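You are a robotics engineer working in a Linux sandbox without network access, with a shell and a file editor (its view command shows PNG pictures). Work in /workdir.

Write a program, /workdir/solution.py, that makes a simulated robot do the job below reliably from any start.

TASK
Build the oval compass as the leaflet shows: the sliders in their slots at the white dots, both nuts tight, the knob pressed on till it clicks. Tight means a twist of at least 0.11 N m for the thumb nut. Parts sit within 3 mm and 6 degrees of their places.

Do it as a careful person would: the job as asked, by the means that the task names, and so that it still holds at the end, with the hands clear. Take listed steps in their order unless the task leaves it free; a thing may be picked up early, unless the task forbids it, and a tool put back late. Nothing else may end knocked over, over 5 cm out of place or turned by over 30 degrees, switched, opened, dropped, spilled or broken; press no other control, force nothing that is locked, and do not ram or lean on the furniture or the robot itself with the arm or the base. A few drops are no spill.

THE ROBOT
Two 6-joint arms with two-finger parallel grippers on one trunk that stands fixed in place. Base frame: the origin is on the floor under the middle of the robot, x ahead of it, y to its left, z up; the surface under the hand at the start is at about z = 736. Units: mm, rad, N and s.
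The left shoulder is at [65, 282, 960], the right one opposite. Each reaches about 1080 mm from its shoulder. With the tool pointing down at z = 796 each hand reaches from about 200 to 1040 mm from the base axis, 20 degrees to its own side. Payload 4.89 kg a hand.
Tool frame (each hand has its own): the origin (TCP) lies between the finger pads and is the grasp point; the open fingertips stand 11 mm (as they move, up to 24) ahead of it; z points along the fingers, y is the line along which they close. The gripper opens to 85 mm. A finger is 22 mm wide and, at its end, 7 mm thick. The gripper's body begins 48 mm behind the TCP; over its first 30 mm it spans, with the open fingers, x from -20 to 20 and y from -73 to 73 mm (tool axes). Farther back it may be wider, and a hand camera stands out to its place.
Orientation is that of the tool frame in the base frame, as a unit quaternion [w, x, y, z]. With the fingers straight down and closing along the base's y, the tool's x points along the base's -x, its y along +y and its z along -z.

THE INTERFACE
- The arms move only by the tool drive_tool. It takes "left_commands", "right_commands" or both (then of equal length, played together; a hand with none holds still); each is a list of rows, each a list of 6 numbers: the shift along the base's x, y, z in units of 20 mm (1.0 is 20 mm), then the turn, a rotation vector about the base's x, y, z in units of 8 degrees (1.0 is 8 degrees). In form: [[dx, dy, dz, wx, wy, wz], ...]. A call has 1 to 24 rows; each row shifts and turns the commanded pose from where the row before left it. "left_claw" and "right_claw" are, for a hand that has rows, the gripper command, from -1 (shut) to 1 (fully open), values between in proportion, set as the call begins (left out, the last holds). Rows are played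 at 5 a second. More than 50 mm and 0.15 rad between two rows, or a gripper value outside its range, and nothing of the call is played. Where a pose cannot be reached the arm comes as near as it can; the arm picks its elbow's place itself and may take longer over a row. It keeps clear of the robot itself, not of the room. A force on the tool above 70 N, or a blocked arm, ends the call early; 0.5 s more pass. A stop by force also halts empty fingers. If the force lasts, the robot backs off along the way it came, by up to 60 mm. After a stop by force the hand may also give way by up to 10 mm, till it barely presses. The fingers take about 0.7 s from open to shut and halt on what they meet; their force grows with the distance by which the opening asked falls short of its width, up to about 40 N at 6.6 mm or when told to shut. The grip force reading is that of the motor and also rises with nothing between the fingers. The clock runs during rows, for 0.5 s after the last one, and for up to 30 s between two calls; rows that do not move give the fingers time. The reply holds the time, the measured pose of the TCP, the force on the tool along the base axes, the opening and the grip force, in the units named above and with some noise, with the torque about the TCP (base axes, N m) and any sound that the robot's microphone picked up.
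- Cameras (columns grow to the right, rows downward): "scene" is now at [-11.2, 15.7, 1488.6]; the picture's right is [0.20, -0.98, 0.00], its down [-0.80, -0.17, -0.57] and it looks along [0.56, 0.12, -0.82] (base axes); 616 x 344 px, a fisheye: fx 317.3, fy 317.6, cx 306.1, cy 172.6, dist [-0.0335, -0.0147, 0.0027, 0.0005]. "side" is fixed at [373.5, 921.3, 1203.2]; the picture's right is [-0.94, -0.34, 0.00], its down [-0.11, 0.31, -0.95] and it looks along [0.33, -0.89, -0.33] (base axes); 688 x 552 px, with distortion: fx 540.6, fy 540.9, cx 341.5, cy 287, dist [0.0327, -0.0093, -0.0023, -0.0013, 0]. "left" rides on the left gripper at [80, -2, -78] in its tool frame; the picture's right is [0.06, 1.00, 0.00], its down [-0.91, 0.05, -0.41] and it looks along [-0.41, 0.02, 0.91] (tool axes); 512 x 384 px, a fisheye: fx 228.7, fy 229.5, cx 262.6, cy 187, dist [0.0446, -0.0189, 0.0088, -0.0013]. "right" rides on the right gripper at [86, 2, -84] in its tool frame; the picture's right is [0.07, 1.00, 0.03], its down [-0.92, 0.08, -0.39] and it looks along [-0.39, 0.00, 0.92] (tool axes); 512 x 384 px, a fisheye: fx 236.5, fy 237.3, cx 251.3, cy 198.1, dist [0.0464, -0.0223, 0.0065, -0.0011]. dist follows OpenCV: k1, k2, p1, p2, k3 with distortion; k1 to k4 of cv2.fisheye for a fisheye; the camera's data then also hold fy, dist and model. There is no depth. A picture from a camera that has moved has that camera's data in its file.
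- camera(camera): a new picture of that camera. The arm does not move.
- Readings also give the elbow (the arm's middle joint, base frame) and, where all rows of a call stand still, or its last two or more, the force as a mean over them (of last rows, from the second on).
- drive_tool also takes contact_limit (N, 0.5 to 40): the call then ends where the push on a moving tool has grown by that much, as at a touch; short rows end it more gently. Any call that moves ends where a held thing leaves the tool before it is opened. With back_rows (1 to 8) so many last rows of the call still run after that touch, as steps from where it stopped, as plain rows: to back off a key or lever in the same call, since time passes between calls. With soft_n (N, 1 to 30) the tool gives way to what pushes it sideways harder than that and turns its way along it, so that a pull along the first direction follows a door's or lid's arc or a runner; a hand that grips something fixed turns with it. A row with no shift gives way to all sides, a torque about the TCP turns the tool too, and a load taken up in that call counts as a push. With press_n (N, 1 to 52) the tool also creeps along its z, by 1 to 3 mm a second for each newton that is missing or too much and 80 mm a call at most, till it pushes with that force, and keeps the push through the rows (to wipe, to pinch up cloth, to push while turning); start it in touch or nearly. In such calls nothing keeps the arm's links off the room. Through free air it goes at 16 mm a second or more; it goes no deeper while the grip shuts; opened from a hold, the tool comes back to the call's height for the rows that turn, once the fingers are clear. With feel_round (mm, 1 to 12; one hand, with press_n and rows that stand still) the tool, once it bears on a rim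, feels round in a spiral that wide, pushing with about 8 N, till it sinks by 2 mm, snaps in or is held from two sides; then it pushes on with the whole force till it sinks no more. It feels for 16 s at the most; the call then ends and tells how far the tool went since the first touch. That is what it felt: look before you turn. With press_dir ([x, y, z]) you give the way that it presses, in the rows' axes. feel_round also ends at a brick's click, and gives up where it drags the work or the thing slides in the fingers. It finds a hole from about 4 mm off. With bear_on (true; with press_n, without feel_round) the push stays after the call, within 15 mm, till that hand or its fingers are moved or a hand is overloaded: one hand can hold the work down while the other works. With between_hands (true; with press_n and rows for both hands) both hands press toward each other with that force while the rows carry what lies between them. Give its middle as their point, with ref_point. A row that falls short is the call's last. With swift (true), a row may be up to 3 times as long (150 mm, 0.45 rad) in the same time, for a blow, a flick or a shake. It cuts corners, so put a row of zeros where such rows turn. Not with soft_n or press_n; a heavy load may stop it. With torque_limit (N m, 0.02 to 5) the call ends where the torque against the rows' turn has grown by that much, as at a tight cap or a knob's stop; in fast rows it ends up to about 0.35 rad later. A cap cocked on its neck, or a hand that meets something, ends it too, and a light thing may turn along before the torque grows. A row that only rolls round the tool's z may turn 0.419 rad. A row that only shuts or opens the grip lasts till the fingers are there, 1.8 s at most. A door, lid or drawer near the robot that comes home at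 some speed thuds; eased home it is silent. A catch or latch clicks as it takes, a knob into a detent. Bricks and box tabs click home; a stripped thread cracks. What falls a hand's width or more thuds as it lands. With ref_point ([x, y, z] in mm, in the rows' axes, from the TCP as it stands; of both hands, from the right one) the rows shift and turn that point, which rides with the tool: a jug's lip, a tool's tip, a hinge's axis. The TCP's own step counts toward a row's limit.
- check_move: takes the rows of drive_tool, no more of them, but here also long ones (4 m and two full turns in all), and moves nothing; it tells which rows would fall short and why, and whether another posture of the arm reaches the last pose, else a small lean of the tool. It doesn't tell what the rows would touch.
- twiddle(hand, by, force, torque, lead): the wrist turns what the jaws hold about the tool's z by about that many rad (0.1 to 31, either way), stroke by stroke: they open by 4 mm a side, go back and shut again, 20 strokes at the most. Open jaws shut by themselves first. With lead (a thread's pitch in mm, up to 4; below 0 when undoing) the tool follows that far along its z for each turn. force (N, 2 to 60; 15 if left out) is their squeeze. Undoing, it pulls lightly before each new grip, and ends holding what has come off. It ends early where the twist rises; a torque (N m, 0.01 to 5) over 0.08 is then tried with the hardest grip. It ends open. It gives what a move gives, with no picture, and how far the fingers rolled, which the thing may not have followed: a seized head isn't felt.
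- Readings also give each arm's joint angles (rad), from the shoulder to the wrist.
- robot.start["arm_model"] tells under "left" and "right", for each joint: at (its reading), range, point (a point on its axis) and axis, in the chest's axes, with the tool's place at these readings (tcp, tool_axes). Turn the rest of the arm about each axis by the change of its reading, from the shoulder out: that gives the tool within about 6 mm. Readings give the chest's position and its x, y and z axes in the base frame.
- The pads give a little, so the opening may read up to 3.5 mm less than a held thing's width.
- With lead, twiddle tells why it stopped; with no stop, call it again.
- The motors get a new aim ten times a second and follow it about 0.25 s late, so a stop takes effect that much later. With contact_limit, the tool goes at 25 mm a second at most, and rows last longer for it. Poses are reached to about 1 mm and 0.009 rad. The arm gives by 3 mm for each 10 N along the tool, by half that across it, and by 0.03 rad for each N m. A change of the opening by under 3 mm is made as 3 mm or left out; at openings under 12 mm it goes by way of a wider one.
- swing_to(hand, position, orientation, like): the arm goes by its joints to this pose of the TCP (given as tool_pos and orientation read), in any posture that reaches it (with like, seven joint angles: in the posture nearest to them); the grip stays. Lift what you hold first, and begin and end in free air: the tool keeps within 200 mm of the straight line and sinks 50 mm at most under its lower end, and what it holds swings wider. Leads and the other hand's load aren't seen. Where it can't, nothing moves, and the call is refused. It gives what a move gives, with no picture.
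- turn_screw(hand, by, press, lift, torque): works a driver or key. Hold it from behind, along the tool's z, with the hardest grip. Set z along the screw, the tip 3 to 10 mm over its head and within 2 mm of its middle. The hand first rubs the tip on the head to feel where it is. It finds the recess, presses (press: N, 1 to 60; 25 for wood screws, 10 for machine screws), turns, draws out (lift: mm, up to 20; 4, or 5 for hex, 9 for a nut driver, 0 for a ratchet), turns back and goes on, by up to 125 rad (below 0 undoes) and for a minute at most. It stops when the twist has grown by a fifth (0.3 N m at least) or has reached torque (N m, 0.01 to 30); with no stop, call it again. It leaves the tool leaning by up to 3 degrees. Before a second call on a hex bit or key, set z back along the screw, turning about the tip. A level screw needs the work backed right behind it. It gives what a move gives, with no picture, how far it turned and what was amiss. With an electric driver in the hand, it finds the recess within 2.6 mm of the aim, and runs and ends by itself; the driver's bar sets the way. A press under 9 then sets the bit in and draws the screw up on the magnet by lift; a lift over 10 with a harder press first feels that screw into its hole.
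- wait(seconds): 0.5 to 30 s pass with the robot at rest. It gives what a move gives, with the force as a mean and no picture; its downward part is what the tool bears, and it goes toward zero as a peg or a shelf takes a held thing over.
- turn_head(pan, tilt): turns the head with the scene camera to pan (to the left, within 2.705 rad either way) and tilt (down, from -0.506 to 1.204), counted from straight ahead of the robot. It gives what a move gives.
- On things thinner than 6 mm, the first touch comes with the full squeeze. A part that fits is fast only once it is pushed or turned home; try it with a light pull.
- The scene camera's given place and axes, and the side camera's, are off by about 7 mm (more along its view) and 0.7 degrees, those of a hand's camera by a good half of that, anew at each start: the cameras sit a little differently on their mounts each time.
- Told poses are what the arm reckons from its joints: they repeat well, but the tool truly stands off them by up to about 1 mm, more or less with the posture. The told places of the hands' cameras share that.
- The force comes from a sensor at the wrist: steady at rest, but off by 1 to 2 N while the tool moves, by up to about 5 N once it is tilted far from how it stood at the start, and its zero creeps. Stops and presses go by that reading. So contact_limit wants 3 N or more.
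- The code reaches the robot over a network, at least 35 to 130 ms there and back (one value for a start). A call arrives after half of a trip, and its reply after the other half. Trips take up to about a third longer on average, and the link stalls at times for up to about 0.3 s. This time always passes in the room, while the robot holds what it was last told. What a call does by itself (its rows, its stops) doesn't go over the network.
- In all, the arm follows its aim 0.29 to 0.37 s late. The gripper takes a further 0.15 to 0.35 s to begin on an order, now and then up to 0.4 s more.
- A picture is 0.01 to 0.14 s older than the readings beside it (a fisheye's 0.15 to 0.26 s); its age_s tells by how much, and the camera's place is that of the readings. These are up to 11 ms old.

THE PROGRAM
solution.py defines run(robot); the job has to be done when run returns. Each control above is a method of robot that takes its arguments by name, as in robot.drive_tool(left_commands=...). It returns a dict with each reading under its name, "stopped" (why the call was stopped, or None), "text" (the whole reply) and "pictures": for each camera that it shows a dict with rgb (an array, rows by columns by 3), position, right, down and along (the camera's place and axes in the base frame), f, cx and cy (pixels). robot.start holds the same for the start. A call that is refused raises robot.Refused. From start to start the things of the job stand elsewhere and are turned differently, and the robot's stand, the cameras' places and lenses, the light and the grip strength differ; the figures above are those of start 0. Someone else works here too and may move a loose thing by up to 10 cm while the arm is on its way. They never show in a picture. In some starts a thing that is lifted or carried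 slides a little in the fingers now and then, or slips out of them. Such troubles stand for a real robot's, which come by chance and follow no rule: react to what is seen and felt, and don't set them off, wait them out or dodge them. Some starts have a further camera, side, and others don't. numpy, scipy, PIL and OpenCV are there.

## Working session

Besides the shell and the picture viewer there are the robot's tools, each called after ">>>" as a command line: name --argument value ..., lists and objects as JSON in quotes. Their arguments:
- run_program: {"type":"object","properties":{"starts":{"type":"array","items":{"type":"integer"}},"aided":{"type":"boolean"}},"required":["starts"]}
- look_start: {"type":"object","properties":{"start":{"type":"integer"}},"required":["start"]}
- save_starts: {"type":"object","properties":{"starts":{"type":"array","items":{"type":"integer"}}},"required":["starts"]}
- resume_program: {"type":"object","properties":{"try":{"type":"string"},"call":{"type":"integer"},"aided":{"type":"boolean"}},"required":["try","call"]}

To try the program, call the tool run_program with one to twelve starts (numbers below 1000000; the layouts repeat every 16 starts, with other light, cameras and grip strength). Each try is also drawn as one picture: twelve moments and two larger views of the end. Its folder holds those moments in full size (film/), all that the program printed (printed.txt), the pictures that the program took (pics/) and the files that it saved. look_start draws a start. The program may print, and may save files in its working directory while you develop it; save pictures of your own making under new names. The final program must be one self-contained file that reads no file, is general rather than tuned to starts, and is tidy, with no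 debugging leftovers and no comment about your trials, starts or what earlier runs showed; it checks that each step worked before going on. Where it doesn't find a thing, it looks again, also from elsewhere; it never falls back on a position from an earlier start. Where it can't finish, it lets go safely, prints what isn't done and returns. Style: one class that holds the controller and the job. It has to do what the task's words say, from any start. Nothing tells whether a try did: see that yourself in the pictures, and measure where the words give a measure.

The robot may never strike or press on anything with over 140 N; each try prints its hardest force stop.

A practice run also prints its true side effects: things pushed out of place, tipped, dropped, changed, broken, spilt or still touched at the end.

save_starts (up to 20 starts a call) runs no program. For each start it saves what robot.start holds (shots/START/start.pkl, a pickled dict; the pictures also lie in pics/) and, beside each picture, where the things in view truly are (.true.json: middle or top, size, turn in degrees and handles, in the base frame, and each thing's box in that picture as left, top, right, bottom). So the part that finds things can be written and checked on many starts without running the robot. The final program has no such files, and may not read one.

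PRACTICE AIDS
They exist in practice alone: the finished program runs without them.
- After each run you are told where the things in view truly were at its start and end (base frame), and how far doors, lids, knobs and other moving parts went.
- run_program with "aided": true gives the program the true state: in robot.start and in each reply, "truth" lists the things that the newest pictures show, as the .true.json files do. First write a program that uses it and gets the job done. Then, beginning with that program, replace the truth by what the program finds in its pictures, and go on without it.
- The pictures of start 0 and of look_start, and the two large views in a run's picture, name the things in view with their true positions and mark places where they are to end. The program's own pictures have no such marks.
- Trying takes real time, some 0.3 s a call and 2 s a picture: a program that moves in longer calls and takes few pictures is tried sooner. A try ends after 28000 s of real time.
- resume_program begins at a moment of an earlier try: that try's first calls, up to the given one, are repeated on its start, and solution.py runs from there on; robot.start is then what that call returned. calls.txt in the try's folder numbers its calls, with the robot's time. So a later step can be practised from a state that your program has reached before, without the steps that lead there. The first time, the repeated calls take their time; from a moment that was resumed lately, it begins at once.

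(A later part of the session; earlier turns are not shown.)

```bash
cd /workdir && sed -n 1,480p src/d_job.py
```

```text
# ---------------------------------------------------------------- the robot at work

STILL = [0.0] * 6
LEANS = (0, 180, *np.ravel(np.outer((12, 22, 30, 38, 46, 60, 68, 90, 115, 150), (1, -1))))
SPOTS = np.array([shift(x, y, 0) for x in range(430, 781, 25) for y in range(-300, 301, 25)])
LIFT = {"disc": 2, "pencil": 32}  # enough to slide the one and to draw the other from its holder
TIGHT_TWIST = 0.19  # N m: the 0.11 that the task asks for, and a margin
STROKE = 5.6  # rad
TRIES = 7


class CompassBuilder:
    """Works with one hand at a time. Heights count from the table top, as that hand reckons it.
    A step that finds something amiss raises RuntimeError and is then tried anew."""

    def __init__(self, robot):
        self.robot, self.state, self.hand = robot, robot.start, HANDS[0]
        self.table = dict.fromkeys(HANDS, TABLE_GUESS)
        self.mount = dict.fromkeys(HANDS, np.eye(4))
        self.eye = {hand: carry(inv(self.told_pose(hand)), robot.start["pictures"][hand]["position"])
                    for hand in HANDS}
        self.table_tint, self.calibrated = {}, set()
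        self.scale, self.surveys, self.look_alikes = 1.0, 0, []
        self.heights = np.zeros(CELLS.shape[:2], np.float32)
        self.parts = [SimpleNamespace(kind=kind, pose=None, seated=False, fast=False, misses=0)
                      for kind in ("disc", "slider", "slider", "arm", "nut", "nut", "knob", "pencil")]
        self.disc, self.arm, self.knob, self.pencil = (self.parts[i] for i in (0, 3, 6, 7))
        self.sliders, self.nuts = self.parts[1:3], self.parts[4:6]
        self.held = self.grip = self.work_place = None
        self.clicked = self.retrying = False
        self.chance = np.random.default_rng(0)

    # ------------------------------------------------------------ moving

    def told_pose(self, hand):
        pose = shift(self.state[f"{hand}_tool_pos"])
        pose[:3, :3] = Rotation.from_quat(np.roll(self.state[f"{hand}_orientation"], -1)).as_matrix()
        return pose

    def pose(self):
        return raised(self.told_pose(self.hand), -self.table[self.hand])

    def reading(self, name):
        return self.state[f"{self.hand}_{name}"]

    def upright(self, place, roll=0.0):
        """The tool's pose at this place with the fingers straight down and this roll of the wrist."""
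        x, _, _, _ = wrist_axes(self.hand, place, -Z)
        return shift(place) @ turn(Z, heading(-x) - np.degrees(roll)) @ DOWN

    def drive(self, rows, gap=None, **limits):
        """Plays the rows; returns why they were stopped, if they were."""
        if gap is not None:
            limits[f"{self.hand}_claw"] = float(np.clip(gap / 42.5 - 1, -1, 1))
        for start in range(0, len(rows), 24):
            commands = {f"{self.hand}_commands": np.array(rows[start:start + 24], float).tolist()}
            self.state = self.robot.drive_tool(**commands, **limits)
            self.clicked |= any(sound in str(self.state.get("heard")) for sound in ("snap", "click"))
            if self.held:
                self.held.pose = self.pose() @ inv(self.grip.tool)
                if ("left the tool" in (self.state["stopped"] or "")
                        or self.reading("finger_gap") < 0.5 * self.grip.width):
                    lost, self.held = self.held, None
                    lost.pose = level(raised(lost.pose, -lost.pose[2, 3]))
                    raise RuntimeError(f"the {lost.kind} left the fingers")
            if self.state["stopped"]:
                return self.state["stopped"]
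        return None

    def move(self, *poses, step=40.0, **settings):
        """Moves along these poses, with a halt at each sharp corner."""
        rows = []
        for start, end in zip((self.pose(),) + poses, poses):
            leg = rows_between(self.hand, start, end, step)
            if rows and angle_between(np.array(rows[-1][:3]), np.array(leg[0][:3])) > 50:
                rows.append(STILL)
            rows += leg
        stopped = self.drive(rows + [STILL] * 2, **settings)
        if stopped or poses and self.off_by(poses[-1]) > 15:
            raise RuntimeError(f"a move ended early: {stopped or 'out of reach'}")

    def off_by(self, pose):
        """How far the fingertips are from where this pose has them; a degree counts as 1.2 mm."""
        error = inv(pose @ shift(0, 0, 30)) @ self.pose() @ shift(0, 0, 30)
        return max(length(error[:3, 3]), 70 * Rotation.from_matrix(error[:3, :3]).magnitude())

    def align(self, pose):
        """Goes exactly to a near pose. The arm ignores small steps, so it gets there by a hop."""
        for _ in range(3):
            if self.off_by(pose) > 0.45:
                self.move(raised(pose, 4) @ turn(Z, 1.6), pose)
        if self.off_by(pose) > 2:
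            raise RuntimeError("the arm does not reach its aim")

    def probe(self, pose, step=2.0):
        """Goes slowly towards a pose till the hand touches something; returns the way left."""
        self.drive(rows_between(self.hand, self.pose(), pose, step) + [STILL], contact_limit=4)
        return length(pose[:3, 3] - self.pose()[:3, 3])

    def rise(self, height, step=12.0):
        self.move(raised(self.pose(), height), step=step)

    def unload(self):
        """Takes a downward push off the work."""
        self.drive([[0, 0, max(self.reading("ft_force")[2], 0) / STIFFNESS / 20, 0, 0, 0]])

    def span(self, gap=None):
        """Points that span the hand and what it holds, in the tool frame."""
        points = hand_points(self.reading("finger_gap") if gap is None else gap)
        if self.held:
            points = np.vstack([points, carry(inv(self.grip.tool), self.filling(self.held.kind))])
        return points

    def lift_needed(self, poses, gap):
        """By how much each of these poses must rise for the hand and its load to have room."""
        depths = depths_in(self.obstacles(self.held), 10, poses, self.span(gap)).max(1)
        return depths + (10 if self.held else 20)

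    def travel(self, pose, gap=None):
        """Goes to a pose from above, over what stands on the way. A load is kept near the table."""
        start, step = self.pose(), 15.0 if self.held else 35.0
        poses = way(self.hand, start, pose, 4 * len(rows_between(self.hand, start, pose, step)))
        if self.held:
            poses = detour(self.hand, self.obstacles(self.held), 80 if self.held is self.arm else 25, poses)
        lifts = np.maximum(self.lift_needed(poses, gap), -np.inf if self.held else 0)
        lifts[[0, -1]] = np.maximum(lifts[[0, -1]], 0)
        levels = ndimage.maximum_filter1d(poses[:, 2, 3] + lifts, 11)[::4]
        stops, marks = poses[::4], np.arange(len(levels))
        stops[:, 2, 3] = np.max(levels - 0.8 * step * np.abs(marks - marks[:, None]), axis=1)
        stops[:, :3, 3] -= overreach(self.hand, stops)
        self.move(*stops, pose, gap=gap, step=1.35 * step)

    def park(self):
        rest = shift(460, 540 * SIDE[self.hand], 280) @ DOWN
        if self.off_by(rest) > 10:
            self.travel(rest, gap=30)

    def use(self, hand):
        if hand != self.hand:
            self.park()
            self.hand = hand

    def hand_for(self, place):
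        """The hand at work, if it reaches this place; else the nearer one."""
        return max(HANDS, key=lambda hand: (hand in self.calibrated,
                                            hand == self.hand and reaches_down(hand, place),
                                            SIDE[hand] * place[1]))

    # ------------------------------------------------------------ what is where

    def bodies(self, kind, pose=np.eye(4)):
        return [carry(pose, body * self.scale) for body in BODIES[kind]]

    def placed(self, parts):
        return [body for part in parts if part and part.pose is not None
                for body in self.bodies(part.kind, part.pose)]

    def built_in(self, kind):
        return self.placed([part for part in self.parts if part.seated and part.kind == kind])

    def filling(self, kind):
        """Points all over a part, in its own frame."""
        corners = [body[::1 + len(body) // 40] for body in self.bodies(kind)]
        return np.vstack([c.mean(0) + (c - c.mean(0)) * (share, share, 1) for c in corners
                          for share in np.linspace(1, 0, 2 + int(np.ptp(c[:, 0]) / 30))])

    def middle(self, part):
        return carry(part.pose, middle_of(part.kind) * self.scale)

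    def on(self, part, place):
        """A place given on a part of scale 1, as a level pose over the table."""
        return level(part.pose @ resized(place, self.scale))

    def obstacles(self, *left_out):
        return with_bodies(self.heights, self.placed(
            [part for part in self.parts if all(part is not other for other in left_out)]))

    def chart(self, *views):
        """Takes what the views show into the map of heights."""
        seen = heights_seen(views, self.placed(self.parts))
        below = ((length(CELLS[..., :2] - views[-1].pose[:2, 3]) < 120)
                 & (sample(grow(views[-1].clear, -6), project(views[-1], CELLS)) > 0.5))
        self.heights = np.minimum(seen, np.maximum(self.heights, LOOSE_HEIGHT * below))

    def shift_assembly(self, disc_pose):
        motion = disc_pose @ inv(self.disc.pose)
        for part in self.parts:
            if part.seated or part is self.disc:
                part.pose = motion @ part.pose

    # ------------------------------------------------------------ looking round

    def settle(self, view):
        """Gives the view its camera's true pose, as far as that is known by now."""
        view.pose = raised(view.told, -self.table[view.hand]) @ self.mount[view.hand]
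        return view

    def snap(self):
        view = read_picture(self.robot.camera(camera=self.hand)["pictures"][self.hand])
        view.hand = self.hand
        self.settle(view)
        pixels = np.dstack(np.mgrid[:view.rgb.shape[0], :view.rgb.shape[1]][::-1])
        gripper = [carry(self.pose(), body) for body in gripper_bodies(self.reading("finger_gap"))]
        view.clear = ((length(pixels - view.centre) < 1.08 * view.focal[0])
                      & ~grow(draw(view, gripper), 2 if self.hand in self.calibrated else 10))
        view.clear[[0, -1]] = view.clear[:, [0, -1]] = False
        if self.hand not in self.table_tint:
            beneath = length(at_height(view, pixels, 0) - (650, view.pose[1, 3], 0)) < 190
            self.table_tint[self.hand] = np.median(view.tint[view.clear & beneath], 0)
        sort_colours(view, self.table_tint[self.hand])
        return view

    def look_at(self, point, attitude, distance, ray=(-0.1, 0, 1)):
        """A view of a point along a ray (in tool axes), with the hand in about this attitude. It
        backs off, and leans towards its shoulder, as far as room and reach make it."""
        towards = unit((LEFT_SHOULDER * (1, SIDE[self.hand], 1) - point) * (X + Y))
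        choices = [(lean, more) for lean in range(0, 50, 4) for more in range(0, 160, 15)]
        poses = np.array([shift(point) @ turn(np.cross(Z, towards), lean) @ resized(attitude, 0)
                          @ shift(-self.eye[self.hand] - (distance + more) * unit(np.array(ray)))
                          for lean, more in choices])
        gap = None if self.held else 30
        costs = np.dot(choices, (1, 0.25)) + 5 * np.maximum(self.lift_needed(poses, gap), 0)
        self.travel(poses[np.argmin(costs + 1e4 * ~in_reach(self.hand, poses, 0))], gap)
        return self.snap()

    def sweep(self):
        """Views of the whole table from both hands, from other places each time."""
        views = []
        for hand in sorted(HANDS, key=lambda other: other != self.hand):
            self.use(hand)
            for x, y, lean in ((570, 60, 0), (780, 70, 20), (780, 270, 20), (600, 270, 0)):
                dx, dy, yaw = self.chance.uniform(-40, 40, 3) * min(self.surveys, 1)
                place = shift(x + dx, (y + dy) * SIDE[hand], 230)
                self.travel(place @ turn(Z, yaw) @ turn(Y, -lean) @ DOWN, gap=5)
                views.append(self.snap())
        self.surveys += 1
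        return views

    def survey(self):
        """Finds the disc and the loose parts anywhere on the table and maps what else is there."""
        views = self.sweep()
        disc = max(map(sight_disc, views), key=lambda found: found.score)
        if disc.score < 0.3:
            raise RuntimeError("the disc is not to be seen")
        if not self.calibrated:
            self.scale = disc.scale
            self.disc.pose = self.work_place = shift(disc.place)
        self.shift_assembly(shift(disc.place - self.disc.pose[:3, 3]) @ self.disc.pose)
        disc_as_seen = self.placed([self.disc])
        if not self.calibrated:
            self.heights = heights_seen(views, disc_as_seen)
            self.calibrate(HANDS[int(disc.place[1] < 0)])
        views = [self.settle(view) for view in views]
        for kind in AREA:
            self.take_stock(views, kind)
        self.heights = heights_seen(views, disc_as_seen + self.placed(self.parts[1:]))

    def take_stock(self, views, kind):
        """Puts the loose parts of a kind where the views agree best on seeing one."""
        found = [sightings(view, kind, self.scale, self.built_in(kind)) for view in views]
        near, taken = 45 if kind == "arm" else 18, []

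        def support(one):
            votes = [max([other.score ** 3 for other in seen if length(other.place - one.place) < near],
                         default=0) for seen in found]
            letdowns = [other == kind and length((one.place - place)[:2]) < 24
                        for other, place in self.look_alikes]
            return (one.score + sum(votes)) * 0.5 ** sum(letdowns)

        for part in (part for part in self.parts if part.kind == kind and not part.seated):
            free = [one for seen in found for one in seen if one.score > 0.4
                    and all(length((one.place - place)[:2]) > 24 for place in taken)]
            part.pose = max(free, key=support).pose if free else None
            taken += [self.middle(part)] if free else []

    def calibrate(self, hand):
        """Learns on the disc's dots how this hand's camera sits, and the height of the table."""
        self.use(hand)
        centre, views = self.middle(self.disc), []
        for i in range(9):
            attitude = turn(carry(turn(Z, 137 * i), X), 20) @ self.upright(centre, 0.5 * i - 2)
            ray = (0.22 * np.cos(2.1 * i) - 0.15, 0.4 * np.sin(2.1 * i), 1)
            views.append(self.look_at(centre, attitude, 180 + 20 * (i % 3), ray))
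            found = sight_disc(views[-1])
            centre = found.place if found.score > 0.3 else centre
        self.shift_assembly(shift((centre - self.disc.pose[:3, 3]) * (X + Y)) @ self.disc.pose)
        mount, dots, agreement = fit_mount(views)
        if len(dots) == 0 or agreement < 0.7:
            raise RuntimeError("the views of the disc's dots do not agree")
        if len(dots) == len(DOTS):
            self.scale = np.sqrt(dots.var(0).sum() / DOTS.var(0).sum())
        self.mount[hand] = mount
        for other in {hand, *(set(HANDS) - self.calibrated)}:
            self.table[other] = dots[:, 2].mean() - DISC_TOP * self.scale
        rims = [sight_disc(self.settle(view)) for view in views]
        if len(dots) != len(DOTS) and not self.calibrated:
            self.scale = np.median([found.scale for found in rims if found.score > 0.2] + [self.scale])
        self.calibrated.add(hand)
        self.see_disc(views[-1])

    # ------------------------------------------------------------ measuring loose parts

    def fit(self, views, kind, pose, slack, **options):
        holes = [hole * self.scale for hole in HOLES.get(kind, ())]
        return fit_pose(views, shape(kind, self.scale), pose, slack, holes, **options)

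    def sight_part(self, view, part):
        """The patch near the part's last known place that looks most like it."""
        place = self.middle(part)
        found = [one for one in sightings(view, part.kind, self.scale, self.built_in(part.kind))
                 if one.score > 0.4 and length(one.place - place) < 170]
        return max(found, key=lambda one: one.score - length(one.place - place) / 300, default=None)

    def across(self, place, part):
        """An upright tool pose from which a long part shows from side to side of the picture."""
        pose = self.upright(place)
        return pose @ turn(-Z, wrap(heading(part.pose[:3, 0]) - heading(pose[:3, 1]), 180))

    def examine(self, part):
        """Measures how a loose part lies, from aslant and from above. Tells whether it is there."""
        for side, roll in ((1, 0.0), (-1, -0.5), (1, 1.0)):
            views, seen = [], []
            for slant, distance in ((0.25 * side, 215), (0, 175 if part is self.arm else 150)):
                place = self.middle(part)
                attitude = self.across(place, part) if part is self.arm else self.upright(place, roll)
                views.append(self.look_at(place, attitude @ spin(slant * X), distance, (-0.05, -slant, 1)))
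                seen.append(self.sight_part(views[-1], part))
                part.pose = seen[-1].pose if seen[-1] else part.pose
            if not any(seen) and side < 0:
                break
            if all(seen) and self.measure(part, views, seen):
                self.chart(*views)
                return True
        return False

    def measure(self, part, views, seen):
        """Tries each way in which the part may lie against the views; keeps the one that fits best.
        It may lean or lie on something only if it is higher than it would be on the table."""
        def merit(fit):
            bore = sum(bore_evidence(view, fit[0], self.scale) for view in views if part is self.knob)
            return fit[1] + 0.05 * (fit[0][2, 2] > 0.9) + 0.5 * bore

        place, middle = seen[-1].place, middle_of(part.kind) * self.scale
        lift = meeting_point([view.pose[:3, 3] for view in views], [one.place for one in seen])
        half_turn = shift(place) @ turn(Z, 180) @ shift(-place)
        guesses = seen[-1].guesses + [half_turn @ pose for pose in seen[-1].guesses
                                      if part is self.arm or abs(pose[2, 2]) < 0.9]
        fits = [self.fit(views, part.kind, guess, (6, 6, 0.1, 0, 0, 12)) for guess in guesses]
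        if max(match for _, match in fits) < (0.95 if part is self.arm else 0.65):
            for guess in guesses:
                pose, match = self.fit(views, part.kind, shift(lift - carry(guess, middle)) @ guess,
                                       (6, 6, 6, 15, 15, 12), reaches=(9, 6, 4, 3, 2, 2))
                if (carry(pose, middle) - carry(guess, middle))[2] > 2.5:
                    fits.append((pose, match - 0.05))
        pose, match = max(fits, key=merit)
        part.pose = pose if match > 0.45 else part.pose
        return match > 0.45

    def see_held(self, view):
        """Measures how the part sits between the fingers, where it may have slid or turned. They
        can hide all of the pencil."""
        part, pivot = self.held, self.pose() @ shift(0, 0, 20)
        slack = (1, 1, 8, 0, 1.5 if part.kind in ("nut", "knob") else 6, 15 if part.kind == "slider" else 0.5)
        fits = [self.fit([view], part.kind, raised(part.pose, -slid), slack, pivot=pivot, reaches=reaches)
                for slid, reaches in ((0, (4, 2, 2)), (0, (12, 9, 6, 4, 2, 2)), (9, (12, 9, 6, 4, 2, 2)))]
        pose, match = max(fits, key=lambda fit: fit[1] + 0.08 * (fit is fits[0]))
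        if match > 0.6:
            part.pose, self.grip.tool = pose, inv(pose) @ self.pose()
        elif not self.retrying and part is not self.pencil:
            raise RuntimeError(f"the {part.kind} does not sit in the fingers as it was taken")

    # ------------------------------------------------------------ measuring the compass

    def see_disc(self, view):
        """Measures the disc's place on its rim, and its heading on the dots while they show."""
        found = sight_disc(view)
        if found.score < 0.2:
            return False
        self.shift_assembly(shift(found.place - self.disc.pose[:3, 3]) @ self.disc.pose)
        pose, match = self.fit([view], "disc", self.disc.pose, (5, 5, 0, 0, 0, 0),
                               hidden=self.placed([self.held, self.arm]))
        dots = at_height(view, sight_dots(view, pose[:3, 3]), DISC_TOP * self.scale)
        self.shift_assembly(pose if self.arm.seated else fit_dots(pose, dots, self.scale))
        return match > 0.4

    def see_slider(self, view, slider, seat):
        """Measures a slider in its slot, on its neck and stud."""
        offsets = np.arange(-44, 45, 2)
        poses = np.array([self.on(self.disc, seat @ shift(x, 0, 0)) for x in offsets])
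        necks = carry_each(poses, block([(12, 2), (6, 2)], NECK_TOP, NECK_TOP) * self.scale)
        votes = sample(view.masks["slider"][0], project(view, necks)).mean(1)
        guess = poses[np.argmax(votes - 1e-3 * np.abs(offsets))]
        slider.pose, match = fit_pose([view], self.bodies("slider")[1:], guess, (5, 0.5, 0, 0, 0, 1),
                                      pivot=guess)
        return match > 0.45

    def sight_arm(self, view):
        """Of all poses that the studs let the arm take on the disc, the one most like the view."""
        def count(kind, poses, points):
            pixels = project(view, carry_each(poses, self.scale * np.array(points)))
            return sample(view.masks[kind][0] & view.clear, pixels).sum(1)

        def best(poses):
            votes = count("arm", poses, within) - count("arm", poses, around)
            for nut, x in zip(self.nuts, STUD_HOLES):
                votes += nut.fast * count("nut", poses, circle(10, ARM_TOP + NUT_TOP, x))
            return poses[np.argmax(votes - 0.1 * length((poses - self.arm.pose)[:, :3, 3]))]

        within = [(x, y, ARM_TOP) for x in range(-82, 83, 4) for y in (-8, 8)]
        around = along_loop(block([(88, 14)], ARM_TOP, ARM_TOP)[[0, 2, 6, 4]], 4)[0]
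        swings = np.array([resized(swung(angle), self.scale) for angle in range(-36, 54, 3)])
        rough = best((self.disc.pose @ twists(2)[:, None] @ swings).reshape(-1, 4, 4))
        return best(rough @ [shift(x, y, 0) for x in range(-16, 17) for y in range(-2, 3)])

    def see_arm(self, view):
        """Measures the arm on its studs, and with it the parts that it carries and links. Its free
        end may droop a little."""
        riders = [(part, inv(self.arm.pose) @ part.pose) for part in self.parts[4:] if part.seated]
        guess, hidden = self.sight_arm(view), self.placed([self.held])
        covers = [body for part, mount in riders for body in self.bodies(part.kind, guess @ mount)]
        holes = [] if self.pencil.seated else [HOLES["arm"][-1] * self.scale]
        pose, match = fit_pose([view], self.bodies("arm"), guess, (6, 6, 0.3, 0, 2, 6), holes, hidden + covers,
                               (9, 6, 4, 3, 2), guess @ shift(STUD_HOLES[1] * self.scale, 0, 0))
        if match < 0.4:
            return False
        self.arm.pose = pose
        for part, mount in riders:
            part.pose = level(pose @ mount)
        studs = [self.on(self.arm, shift(x, 0, 0)) for x in STUD_HOLES]
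        for i, nut in enumerate(self.nuts):
            if nut.seated:
                pose, match = self.fit([view], "nut", nut.pose, (3, 3, 0, 0, 0, 0), hidden=hidden)
                if match > 0.5 and length((pose - studs[i])[:2, 3]) < 4:
                    studs[i] = nut.pose = pose
                elif nut.fast and not self.held:
                    return False
        spokes = [(stud - self.disc.pose)[:3, 3] for stud in studs]
        self.disc.pose = shift(self.disc.pose[:3, 3]) @ turn(Z, heading(np.cross(Z, spokes[0]) + spokes[1]))
        for slider, seat, stud in zip(self.sliders, SLIDER_SEATS, studs):
            slider.pose = self.on(self.disc, seat)
            slider.pose[:2, 3] = stud[:2, 3]
        return True

    def inspect(self, place, attitude=None):
        """Looks down on a place on the disc and measures what has been built so far."""
        for tries in range(4):
            point = self.on(self.disc, place)[:3, 3]
            if self.arm.seated or not self.held:
                attitude = self.across(point, self.arm) if self.arm.seated else self.upright(point)
                attitude = attitude @ turn(Z, self.chance.uniform(-30, 30) * (tries > 0 or self.retrying))
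            view = self.look_at(point, attitude, (145 if self.held else 165) + 30 * tries)
            if self.see_disc(view) and length(self.on(self.disc, place)[:3, 3] - point) < 20:
                if not self.arm.seated or self.see_arm(view):
                    return view
        raise RuntimeError("the compass does not look as it should")

    def check(self, place):
        """Inspects a place on the disc with a hand that can also work there."""
        self.use(self.hand_for(self.on(self.disc, place)[:3, 3]))
        return self.inspect(place)

    def confirm(self, part, place):
        """Checks that a part stands at its place on the arm."""
        for back in (35, 0):
            view = self.check(ARM_SEAT @ place @ shift(-back * np.sign(place[0, 3]), 0, 0))
            if self.fit([view], part.kind, part.pose, (2, 2, 1, 2, 2, 0))[1] > 0.5:
                return
        part.seated = False
        raise RuntimeError(f"the {part.kind} is not in its place")

    def slider_errors(self):
        """How far each slider stands from its dots."""
        return [length((slider.pose - self.on(self.disc, seat))[:2, 3]) if slider.seated else np.inf
                for slider, seat in zip(self.sliders, SLIDER_SEATS)]

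    # ------------------------------------------------------------ choosing grips and places

    def grips(self, part):
        """Every way to take the part as it lies, with the tool's pose in the part's frame. A grip
```

```bash
cd /workdir && sed -n 481,930p src/d_job.py
```

```text
        from its underside can only lay it down; any other can stand it up."""
        poses = [part.pose @ turn(Z, twist) for twist in range(0, 180, SYMMETRY[part.kind])]
        if part is self.arm and abs(part.pose[2, 1]) > 0.1:
            cant = part.pose[2, 1]
            poses += [raised(part.pose @ spin(-np.arcsin(cant) * X), -11 * self.scale * abs(cant))]
        found = []
        for pose, hold, lean in itertools.product(poses, HOLDS[part.kind], LEANS):
            tips = shift(hold.point * self.scale) @ turn(Z, hold.angle) @ turn(Y, lean) @ DOWN
            stands = abs(lean) < 80
            rest = np.eye(4) if stands else resized(RESTS[part.kind][:2][-1], self.scale)
            frames = (pose @ tips, rest @ tips)
            if any(frame[2, 2] > -0.3 or abs(frame[2, 1]) > 0.4 for frame in frames):
                continue
            width = hold.width * self.scale
            floors = (1.2, max(hold.floor * self.scale, 1.0) if stands else 1.0)
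            depth = min(hold.depth, *((frame[2, 3] - floor - np.abs(frame[2, :2]) @ (11, width / 2 + 12))
                                      / -frame[2, 2] for frame, floor in zip(frames, floors)))
            tool = tips @ shift(0, 0, depth - tip_length(width))
            if depth + 11 * abs(np.sin(np.radians(lean))) > 2 and clears_table(np.array([pose, rest]) @ tool):
                found.append(SimpleNamespace(
                    pose=pose, tool=tool, rest=rest, stands=stands, width=width, gap=width + hold.play,
                    true=stands if part is self.pencil else lean == 0 and part.pose[2, 2] > 0.997,
                    cost=hold.cost + 0.5 * (hold.depth - depth) + 40 * abs(frames[0][2, 1]) + 10 * (lean != 0)
                    + 0.15 * abs(lean) + (0 if stands else 120 if abs(pose[2, 2]) < 0.5 else 60)))
        return found

    def choose_grip(self, part, seat):
        """The best hand and grip. The grip is `direct` if it can take the part to its seat at once."""
        grips, heights, choices = self.grips(part), self.obstacles(part), []
        seats = None if seat is None else seat @ twists(SYMMETRY[part.kind])
        for hand in HANDS if grips else ():
            costs = effort(hand, heights, np.array([grip.pose @ grip.tool for grip in grips]), grips[0].gap)
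            costs += 6 * (hand != self.hand) + 30 * (hand not in self.calibrated)
            for cost, grip in zip(costs + self.chance.uniform(0, 8 * part.misses, len(grips)), grips):
                if cost < np.inf:
                    direct = seat is not None and grip.true and in_reach(hand, seats @ grip.tool).any()
                    choices.append((cost + grip.cost + 50 * (not direct), hand, grip, direct))
        if not choices:
            part.pose = part.pose if part is self.disc else None
            raise RuntimeError(f"no hand can take the {part.kind} as it lies")
        _, hand, grip, direct = min(choices, key=first)
        grip.direct = direct
        return hand, grip

    def best_twist(self, seat):
        """Of the turns with which the held part fills its seat, the one that suits the hand best."""
        choices = twists(SYMMETRY[self.held.kind])
        heights = self.obstacles(self.held, self.disc, self.arm, *self.sliders)
        return choices[effort(self.hand, heights, seat @ choices @ self.grip.tool, self.grip.gap).argmin()]

    def free_spot(self):
        """The best pose in which to put the held part down: clear of all else and of the compass."""
        part, grip = self.held, self.grip
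        rest = shift(-grip.pose[:2, 3], 0) @ grip.pose if part is self.pencil else grip.rest
        yaws = range(0, 360, 30) if rest[2, 2] > 0.9 else np.array([150, 180, 210]) - heading(rest[:3, 2])
        poses = (SPOTS[:, None] @ [turn(Z, yaw) @ rest for yaw in yaws]).reshape(-1, 4, 4)
        heights = self.obstacles(part)
        lane = carry_each(np.array([self.disc.pose, self.work_place]), circle(DISC_RADIUS + 8, DISC_TOP) * self.scale)
        reserved = [np.vstack(lane)] + self.bodies("arm", self.work_place @ resized(ARM_SEAT, self.scale))
        costs = crowding(with_bodies(heights, reserved), np.diag([1, 1, 0, 1]) @ poses,
                         self.filling(part.kind)[::3], (15, 30, 50))
        costs += 0.02 * length((poses - part.pose)[:, :2, 3]) + 0.01 * length((poses - self.work_place)[:, :2, 3])
        costs += sum(8 * ~reaches_down(hand, poses[:, :3, 3] + 25 * X) for hand in HANDS)
        best = np.argsort(costs + 1e4 * ~in_reach(self.hand, poses @ grip.tool))[:300]
        return poses[best[np.argmin(costs[best] + effort(self.hand, heights, poses[best] @ grip.tool, grip.gap))]]

    def movable(self):
        """The parts that can be set aside, the arm first."""
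        return [part for part in (self.arm, self.knob, *self.nuts, *self.sliders) if part.pose is not None]

    def in_the_way(self, part, poses):
        """For each of these poses of the disc: whether a part hinders sliding it or building there."""
        points, centres = carry(part.pose, self.filling(part.kind)), poses[:, :3, 3]
        ends = (poses @ resized(ARM_SEAT @ shift(PENCIL_HOLE, 0, 0), self.scale))[:, :3, 3]
        return ((passing_distance(points, self.disc.pose[:3, 3], centres) < DISC_RADIUS * self.scale + 12)
                | (passing_distance(points, centres, ends) < 28))

    def best_work_place(self):
        """The disc's best pose for building: both hands must reach all of it, and there must be room
        on its way there, round it, round the arm's end and for the circling camera."""
        start = self.disc.pose
        poses = np.vstack([[start], *(SPOTS[:, None] @ resized(start, 0) @ twists(30))])
        heights = self.obstacles(self.disc, *self.movable())
        ground = np.vstack([circle(radius, 0, count=radius // 4) for radius in (20, 50, 80)]) * self.scale
        end = carry(ARM_SEAT, circle(20, 0, PENCIL_HOLE, 6)) * (X + Y) * self.scale
        costs = crowding(heights, poses, np.vstack([ground, end, circle(150, 100, count=24)]), (15, 30, 50))
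        for share in np.linspace(0.2, 1, 5):
            costs += 3 * crowding(heights, start + share * (poses - start) * (0, 0, 0, 1), ground, (0,))
        corners = carry_each(poses, np.vstack([circle(80, 0, count=8), end.mean(0)]))
        corners[1:] += 15 * X
        costs += sum(300 * ~reaches_down(hand, corners).all(1) for hand in HANDS)
        costs += sum(25 * self.in_the_way(part, poses) for part in self.movable())
        costs += 0.4 * np.maximum(np.abs(poses[:, 1, 3]) - 160, 0)
        costs[1:] += 20 + 0.03 * length((poses[1:] - start)[:, :3, 3]) + 3 * length((poses[1:] - start)[:, :3, 0])
        return poses[costs.argmin()]

    # ------------------------------------------------------------ picking and placing

    def find(self, part, seat=None):
        """Measures the part with the hand that suits it best; returns that hand's best grip."""
        hand = None
        for _ in range(5):
            if part.pose is None:
                self.survey()
                continue
            place = self.middle(part)
            hand = hand or self.hand_for(place)
            if hand not in self.calibrated:
                self.calibrate(hand)
            self.use(hand)
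            if part is self.disc:
                self.chart(self.inspect(np.eye(4)))
            elif not self.examine(part):
                self.look_alikes.append((part.kind, place))
                part.pose = hand = None
                continue
            hand, grip = self.choose_grip(part, seat)
            if hand == self.hand:
                return grip
        raise RuntimeError(f"the {part.kind} is not to be found")

    def grasp(self, part, grip):
        """Comes down round the part and closes on it."""
        pose = grip.pose @ grip.tool
        top = np.vstack(self.placed([part]))[:, 2].max()
        above = raised(pose, max(top + 12 - carry(pose, tip_length(grip.gap) * Z)[2], 22))
        part.misses += 1
        self.travel(above, grip.gap)
        if part is self.disc:
            self.align(above)
        if self.probe(pose, 3.0) > 3.5:
            raise RuntimeError(f"the fingers met something on their way to the {part.kind}")
        self.drive([STILL] * 2, gap=0)
        if not -3.5 < self.reading("finger_gap") - grip.width < 4:
            raise RuntimeError(f"the jaws did not close on the {part.kind}")
        part.misses = 0
        grip.tool = grip.tool @ shift((inv(pose) @ self.pose())[:3, 3] * (X + Z))

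    def pick(self, part, grip):
        self.grasp(part, grip)
        self.held, self.grip = part, grip
        self.rise(LIFT.get(part.kind, 12), step=6.0)

    def let_go(self, play=10.0):
        """Opens the jaws a little and draws the hand up, clear of the part."""
        tall, self.held = self.held is self.pencil, None
        self.drive([STILL] * 2, gap=self.reading("finger_gap") + play)
        self.rise(55 if tall else 30)

    def put_down(self):
        """Sets what the hand holds on a free spot of the table, upright if the grip allows it. The
        pencil goes back into its holder if it came from there."""
        part, grip = self.held, self.grip
        spot = grip.pose if part is self.pencil and grip.pose[2, 2] > 0.9 else self.free_spot()
        self.travel(raised(spot @ grip.tool, LIFT.get(part.kind, 12)))
        self.probe(raised(spot @ grip.tool, -6))
        self.let_go(grip.gap - grip.width)
        part.pose = spot

    def set_aside(self, part):
        """Moves a loose part to a free spot, if a closer look shows it in the way of the compass."""
        grip = self.find(part)
        if self.in_the_way(part, self.work_place[None])[0]:
            self.pick(part, grip)
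            self.put_down()

    def fetch(self, part, seat):
        """Takes the part in a grip that can seat it, by way of the table where it has to."""
        for _ in range(5):
            grip = self.find(part, seat)
            self.pick(part, grip)
            if grip.direct:
                return
            self.put_down()
        raise RuntimeError(f"the {part.kind} does not come to stand where it can be taken")

    def insert(self, aim, depth):
        """Lowers the held part from `depth` over its seat, where the tool is at `aim`; feels for the
        hole if it lands on a rim. Tells whether it went in."""
        self.travel(raised(aim, depth + 10))
        self.align(raised(aim, depth + 4))
        self.probe(raised(aim, -6), 1.5)
        for search in ({}, {"feel_round": 4}) if self.held.kind in ("arm", "nut", "knob") else ():
            if 3.5 < (self.pose() - aim)[2, 3] < depth + 3:
                self.drive([STILL] * 4, press_n=8, **search)
                self.unload()
        return -4.5 < (self.pose() - aim)[2, 3] < 3.5

    def install(self, part, seat_of, viewpoint, depth):
        """Fetches the part, measures both it and the compass anew and lowers it into its seat,
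        which `seat_of` gives by the newest measures."""
        self.fetch(part, seat_of())
        twist = self.best_twist(seat_of())
        for tries in range(3):
            self.see_held(self.inspect(viewpoint, seat_of() @ twist @ self.grip.tool))
            aside = shift(self.chance.uniform(-0.6, 0.6, 2) * tries, 0)
            self.clicked = False
            if self.insert(aside @ seat_of() @ twist @ self.grip.tool, depth * self.scale):
                return
        raise RuntimeError(f"the {part.kind} does not go into its place")

    def nudge(self, part, pose, tips, width):
        """Takes a built-in part with the fingertips at this place on it and slides it to a pose."""
        tools = resized(tips, self.scale) @ twists(180) @ DOWN @ shift(0, 0, -tip_length(width))
        tool = tools[np.abs(roll_of(self.hand, pose @ tools)).argmin()]
        start = shift(part.pose[:2, 3], pose[2, 3]) @ resized(level(part.pose), 0)
        self.grasp(part, SimpleNamespace(pose=start, tool=tool, width=width * self.scale, gap=width + 10))
        self.probe(pose @ inv(start) @ self.pose())
        self.let_go()
        part.pose = pose

    # ------------------------------------------------------------ the leaflet's steps

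    def lay_out_disc(self):
        """Brings the disc to where both hands can work on it, and calibrates their cameras there."""
        if not self.movable():
            self.survey()
        if self.arm.pose is None:
            self.find(self.arm)
        waiting = list(HANDS)
        for _ in range(16):
            self.work_place = self.best_work_place()
            hindrances = [part for part in self.movable() if self.in_the_way(part, self.work_place[None])[0]]
            if hindrances:
                self.set_aside(hindrances[0])
            elif not np.allclose(self.work_place, self.disc.pose):
                self.slide_disc()
            elif waiting:
                self.calibrate(waiting.pop(waiting.index(self.hand) if self.hand in waiting else 0))
            else:
                return
        raise RuntimeError("the disc does not come to lie where it can be built on")

    def slide_disc(self):
        """Slides the disc to the work place and turns it there, as far as one grip can take it."""
        expected = carry(self.disc.pose, DOTS)
        grip = self.find(self.disc)
        if length(carry(self.disc.pose, DOTS) - expected).max() > 8:
            return
        start, shares = self.disc.pose, np.linspace(0, 1, 13)[1:]
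        shove, yaw = (self.work_place - start)[:3, 3], heading((inv(start) @ self.work_place)[:3, 0])
        poses = ([shift(share * shove) @ start for share in shares]
                 + [shift(shove) @ start @ turn(Z, share * yaw) for share in shares if abs(yaw) > 5])
        self.pick(self.disc, grip)
        tools = (raised(pose @ grip.tool, LIFT["disc"]) for pose in poses)
        self.move(*itertools.takewhile(lambda tool: in_reach(self.hand, tool, 0), tools), step=5, contact_limit=8)
        self.probe(raised(self.pose(), -5), 1.5)
        self.let_go(grip.gap - grip.width)
        self.chart(self.inspect(np.eye(4)))

    def fit_slider(self, index):
        slider, seat = self.sliders[index], SLIDER_SEATS[index]
        run_in = SLOT_ENTRY - length(seat[:2, 3])
        if not slider.seated:
            self.install(slider, lambda: self.on(self.disc, seat @ shift(run_in, 0, 0)),
                         shift(10, -10, DISC_TOP), DISC_TOP - SLOT_FLOOR)
            self.held, slider.seated = None, True
            self.drive([STILL] * 2, gap=STUD_WIDTH + 8)
            self.drive([STILL] * 2, gap=0)
            self.probe(shift(-run_in * self.scale * self.on(self.disc, seat)[:3, 0]) @ self.pose(), 3.0)
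            self.let_go()
        for tries in range(4):
            if (not any(self.see_slider(self.check(seat @ shift(x, 0, 0)), slider, seat) for x in (-12, 15))
                    or self.slider_errors()[index] > (run_in - 5) * self.scale and tries > 0):
                slider.seated = False
                raise RuntimeError("the slider is not in its slot")
            if self.slider_errors()[index] < 0.8 + 0.2 * tries:
                return
            self.nudge(slider, self.on(self.disc, seat), shift(0, 0, 12) @ turn(Z, 90), STUD_WIDTH)
        raise RuntimeError("the slider does not stay at its dots")

    def fit_arm(self):
        def seat():
            near, far = (self.on(slider, shift(0, 0, NECK_TOP))[:3, 3] for slider in self.sliders)
            return (shift((near + far) / 2) @ turn(Z, heading(far - near))
                    @ shift(-np.mean(STUD_HOLES) * self.scale, 0, 0))

        if not self.arm.seated:
            if self.retrying:
                self.set_aside(self.arm)
                self.fit_slider(0)
                self.fit_slider(1)
            self.install(self.arm, seat, shift(10, -15, DISC_TOP), STUD_TOP - NECK_TOP)
            self.arm.seated = True
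            self.let_go()
        self.true_up()

    def true_up(self):
        """Checks that the sliders stand at their dots, and swings the arm till they do."""
        for tries in range(4):
            self.check(ARM_SEAT @ shift(-10, 0, ARM_TOP))
            if max(self.slider_errors()) < 1.2 + 0.25 * tries:
                return
            height, width = (15, KNOB_WIDTH) if self.knob.seated else (9, STUD_WIDTH)
            riders = [(part, inv(self.arm.pose) @ part.pose) for part in self.parts[4:] if part.seated]
            self.nudge(self.arm, self.on(self.disc, ARM_SEAT), shift(PIN, 0, height), width)
            for part, mount in riders:
                part.pose = self.arm.pose @ mount
        raise RuntimeError("the sliders do not stay at their dots")

    def fit_nut(self, index):
        nut, place = self.nuts[index], shift(STUD_HOLES[index], 0, ARM_TOP + THREAD_LENGTH)
        if not nut.seated:
            self.install(nut, lambda: self.on(self.arm, place), ARM_SEAT @ place,
                         STUD_TOP - NECK_TOP - ARM_TOP - THREAD_LENGTH)
            self.held, nut.seated, nut.turns = None, True, 0.0
            self.count_turns(nut, 0.0)
        elif not nut.fast:
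            self.confirm(nut, place)
            self.travel(raised(self.round_nut(nut, 0.0), 22), NUT_WIDTH * self.scale + 10)
            if self.probe(self.round_nut(nut, 0.0)) > 3:
                raise RuntimeError("the fingers met something on their way to the nut")
        if not nut.fast:
            self.run_down(nut)
            self.let_go(8)
        self.true_up()

    def count_turns(self, nut, angle):
        """Follows the nut along its thread as it is turned by this angle."""
        nut.turns += angle / (2 * np.pi)
        left = np.clip(THREAD_LENGTH - nut.turns * THREAD_PITCH, 0, THREAD_LENGTH)
        nut.pose = shift(nut.pose[:2, 3], (ARM_SEAT[2, 3] + ARM_TOP + left) * self.scale)

    def round_nut(self, nut, roll):
        """The tool's pose with the fingers round the nut's head."""
        return self.upright(nut.pose[:3, 3] + (5.5 + tip_length(NUT_WIDTH)) * Z, roll)

    def take_nut(self, nut, roll):
        """Opens round the nut, rolls the wrist to this angle and centres it on the nut."""
        self.unload()
        rows = rolling(roll - roll_of(self.hand, self.pose()))
        self.drive([STILL] + rows, gap=NUT_WIDTH * self.scale + 8)
        self.align(self.round_nut(nut, roll))

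    def stroke(self, nut, angle, twist):
        """Turns the nut by an angle, or till it resists with this twist; tells whether it did. A
        push on it keeps the disc from turning along."""
        width = NUT_WIDTH * self.scale
        self.take_nut(nut, -angle / 2)
        stopped = self.drive([STILL] + rolling(angle), gap=width - 3.5, press_n=8, torque_limit=twist)
        if self.reading("finger_gap") < width - 2.5:
            raise RuntimeError("the jaws did not close on the nut")
        self.count_turns(nut, roll_of(self.hand, self.pose()) + angle / 2)
        return bool(stopped)

    def tighten(self, nut):
        """Turns on in small steps; tells whether the twist at the wrist got high enough."""
        self.take_nut(nut, -1.0)
        self.drive([STILL] * 5, gap=0, press_n=15)
        slack = self.reading("moment")[2]
        for _ in range(20):
            self.drive(rolling(0.035))
            if self.reading("moment")[2] - max(slack, 0) > TIGHT_TWIST:
                self.unload()
                return True
        return False

    def run_down(self, nut):
        """Screws the nut tight. One that binds before it is down is screwed back for a new start."""
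        if not any(self.stroke(nut, STROKE, 0.1) and self.tighten(nut) for _ in range(12)):
            raise RuntimeError("the nut does not get tight")
        if nut.turns * THREAD_PITCH < 0.5 * THREAD_LENGTH:
            for _ in range(int(nut.turns * 2 * np.pi / STROKE) + 1):
                self.stroke(nut, -STROKE, 0.5)
            nut.turns = max(nut.turns, 0.0)
            raise RuntimeError("the nut binds before it is down")
        nut.fast = True

    def fit_knob(self):
        place = shift(PIN, 0, ARM_TOP)
        if not self.knob.seated:
            self.install(self.knob, lambda: self.on(self.arm, place), ARM_SEAT @ place, PIN_TOP - ARM_TOP)
            self.knob.seated = True
            self.let_go()
            self.knob.pose = self.on(self.arm, place)
        if not self.knob.fast:
            self.confirm(self.knob, place)
            self.press_knob()
        self.true_up()

    def press_knob(self):
        """Presses on the knob with shut fingers, harder each time, till it clicks."""
        top = self.upright(self.on(self.knob, shift(0, 0, KNOB_TOP))[:3, 3] + tip_length(0) * Z)
        self.travel(raised(top, 14), gap=0)
        self.align(raised(top, 8))
        if not 0.5 < self.probe(raised(top, -5), 1.5) < 10:
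            raise RuntimeError("the knob is not on its pin")
        for force in (20, 30, 40, 52):
            if not self.clicked:
                self.drive([STILL] * 6, press_n=force)
        self.unload()
        self.rise(25)
        if not self.clicked:
            raise RuntimeError("the knob did not click")
        self.knob.fast = True

    def fit_pencil(self):
        place = shift(PENCIL_HOLE, 0, ARM_TOP - COLLAR_FOOT)
        if not self.pencil.seated:
            self.install(self.pencil, lambda: self.on(self.arm, place), ARM_SEAT @ shift(40, 0, ARM_TOP),
                         COLLAR_FOOT)
            self.pencil.seated = True
            self.let_go()
            self.pencil.pose = self.on(self.arm, place)
        self.confirm(self.pencil, shift(PENCIL_HOLE - 15, 0, ARM_TOP))
        self.true_up()

    # ------------------------------------------------------------ the job

    def recover(self):
        """Leaves the hand empty and clear of the work."""
        if self.held and self.held is not self.disc:
            self.put_down()
        else:
            self.let_go()

    def attempt(self, name, step, *arguments):
        """Tries a step till it works, with a new look round half way; tells whether it did."""
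        for tries in range(TRIES + 1):
            self.retrying = tries > 0
            try:
                if self.retrying:
                    self.recover()
                if tries == TRIES // 2 and step != self.park:
                    self.survey()
                if tries < TRIES:
                    step(*arguments)
                    return True
            except (RuntimeError, self.robot.Refused) as trouble:
                print(f"{name}: {trouble}")
        return False

    def build(self):
        steps = [("disc", self.lay_out_disc), ("first slider", self.fit_slider, 0),
                 ("second slider", self.fit_slider, 1), ("arm", self.fit_arm),
                 ("first nut", self.fit_nut, 0), ("second nut", self.fit_nut, 1),
                 ("knob", self.fit_knob), ("pencil", self.fit_pencil)]
        self.attempt("making room", self.park)
        self.hand = HANDS[1]
        while steps and self.attempt(*steps[0]):
            del steps[0]
        self.attempt("hands clear", self.park)
        print("Not done: " + ", ".join(step[0] for step in steps) if steps else "The compass is built.")


def run(robot):
    CompassBuilder(robot).build()
```

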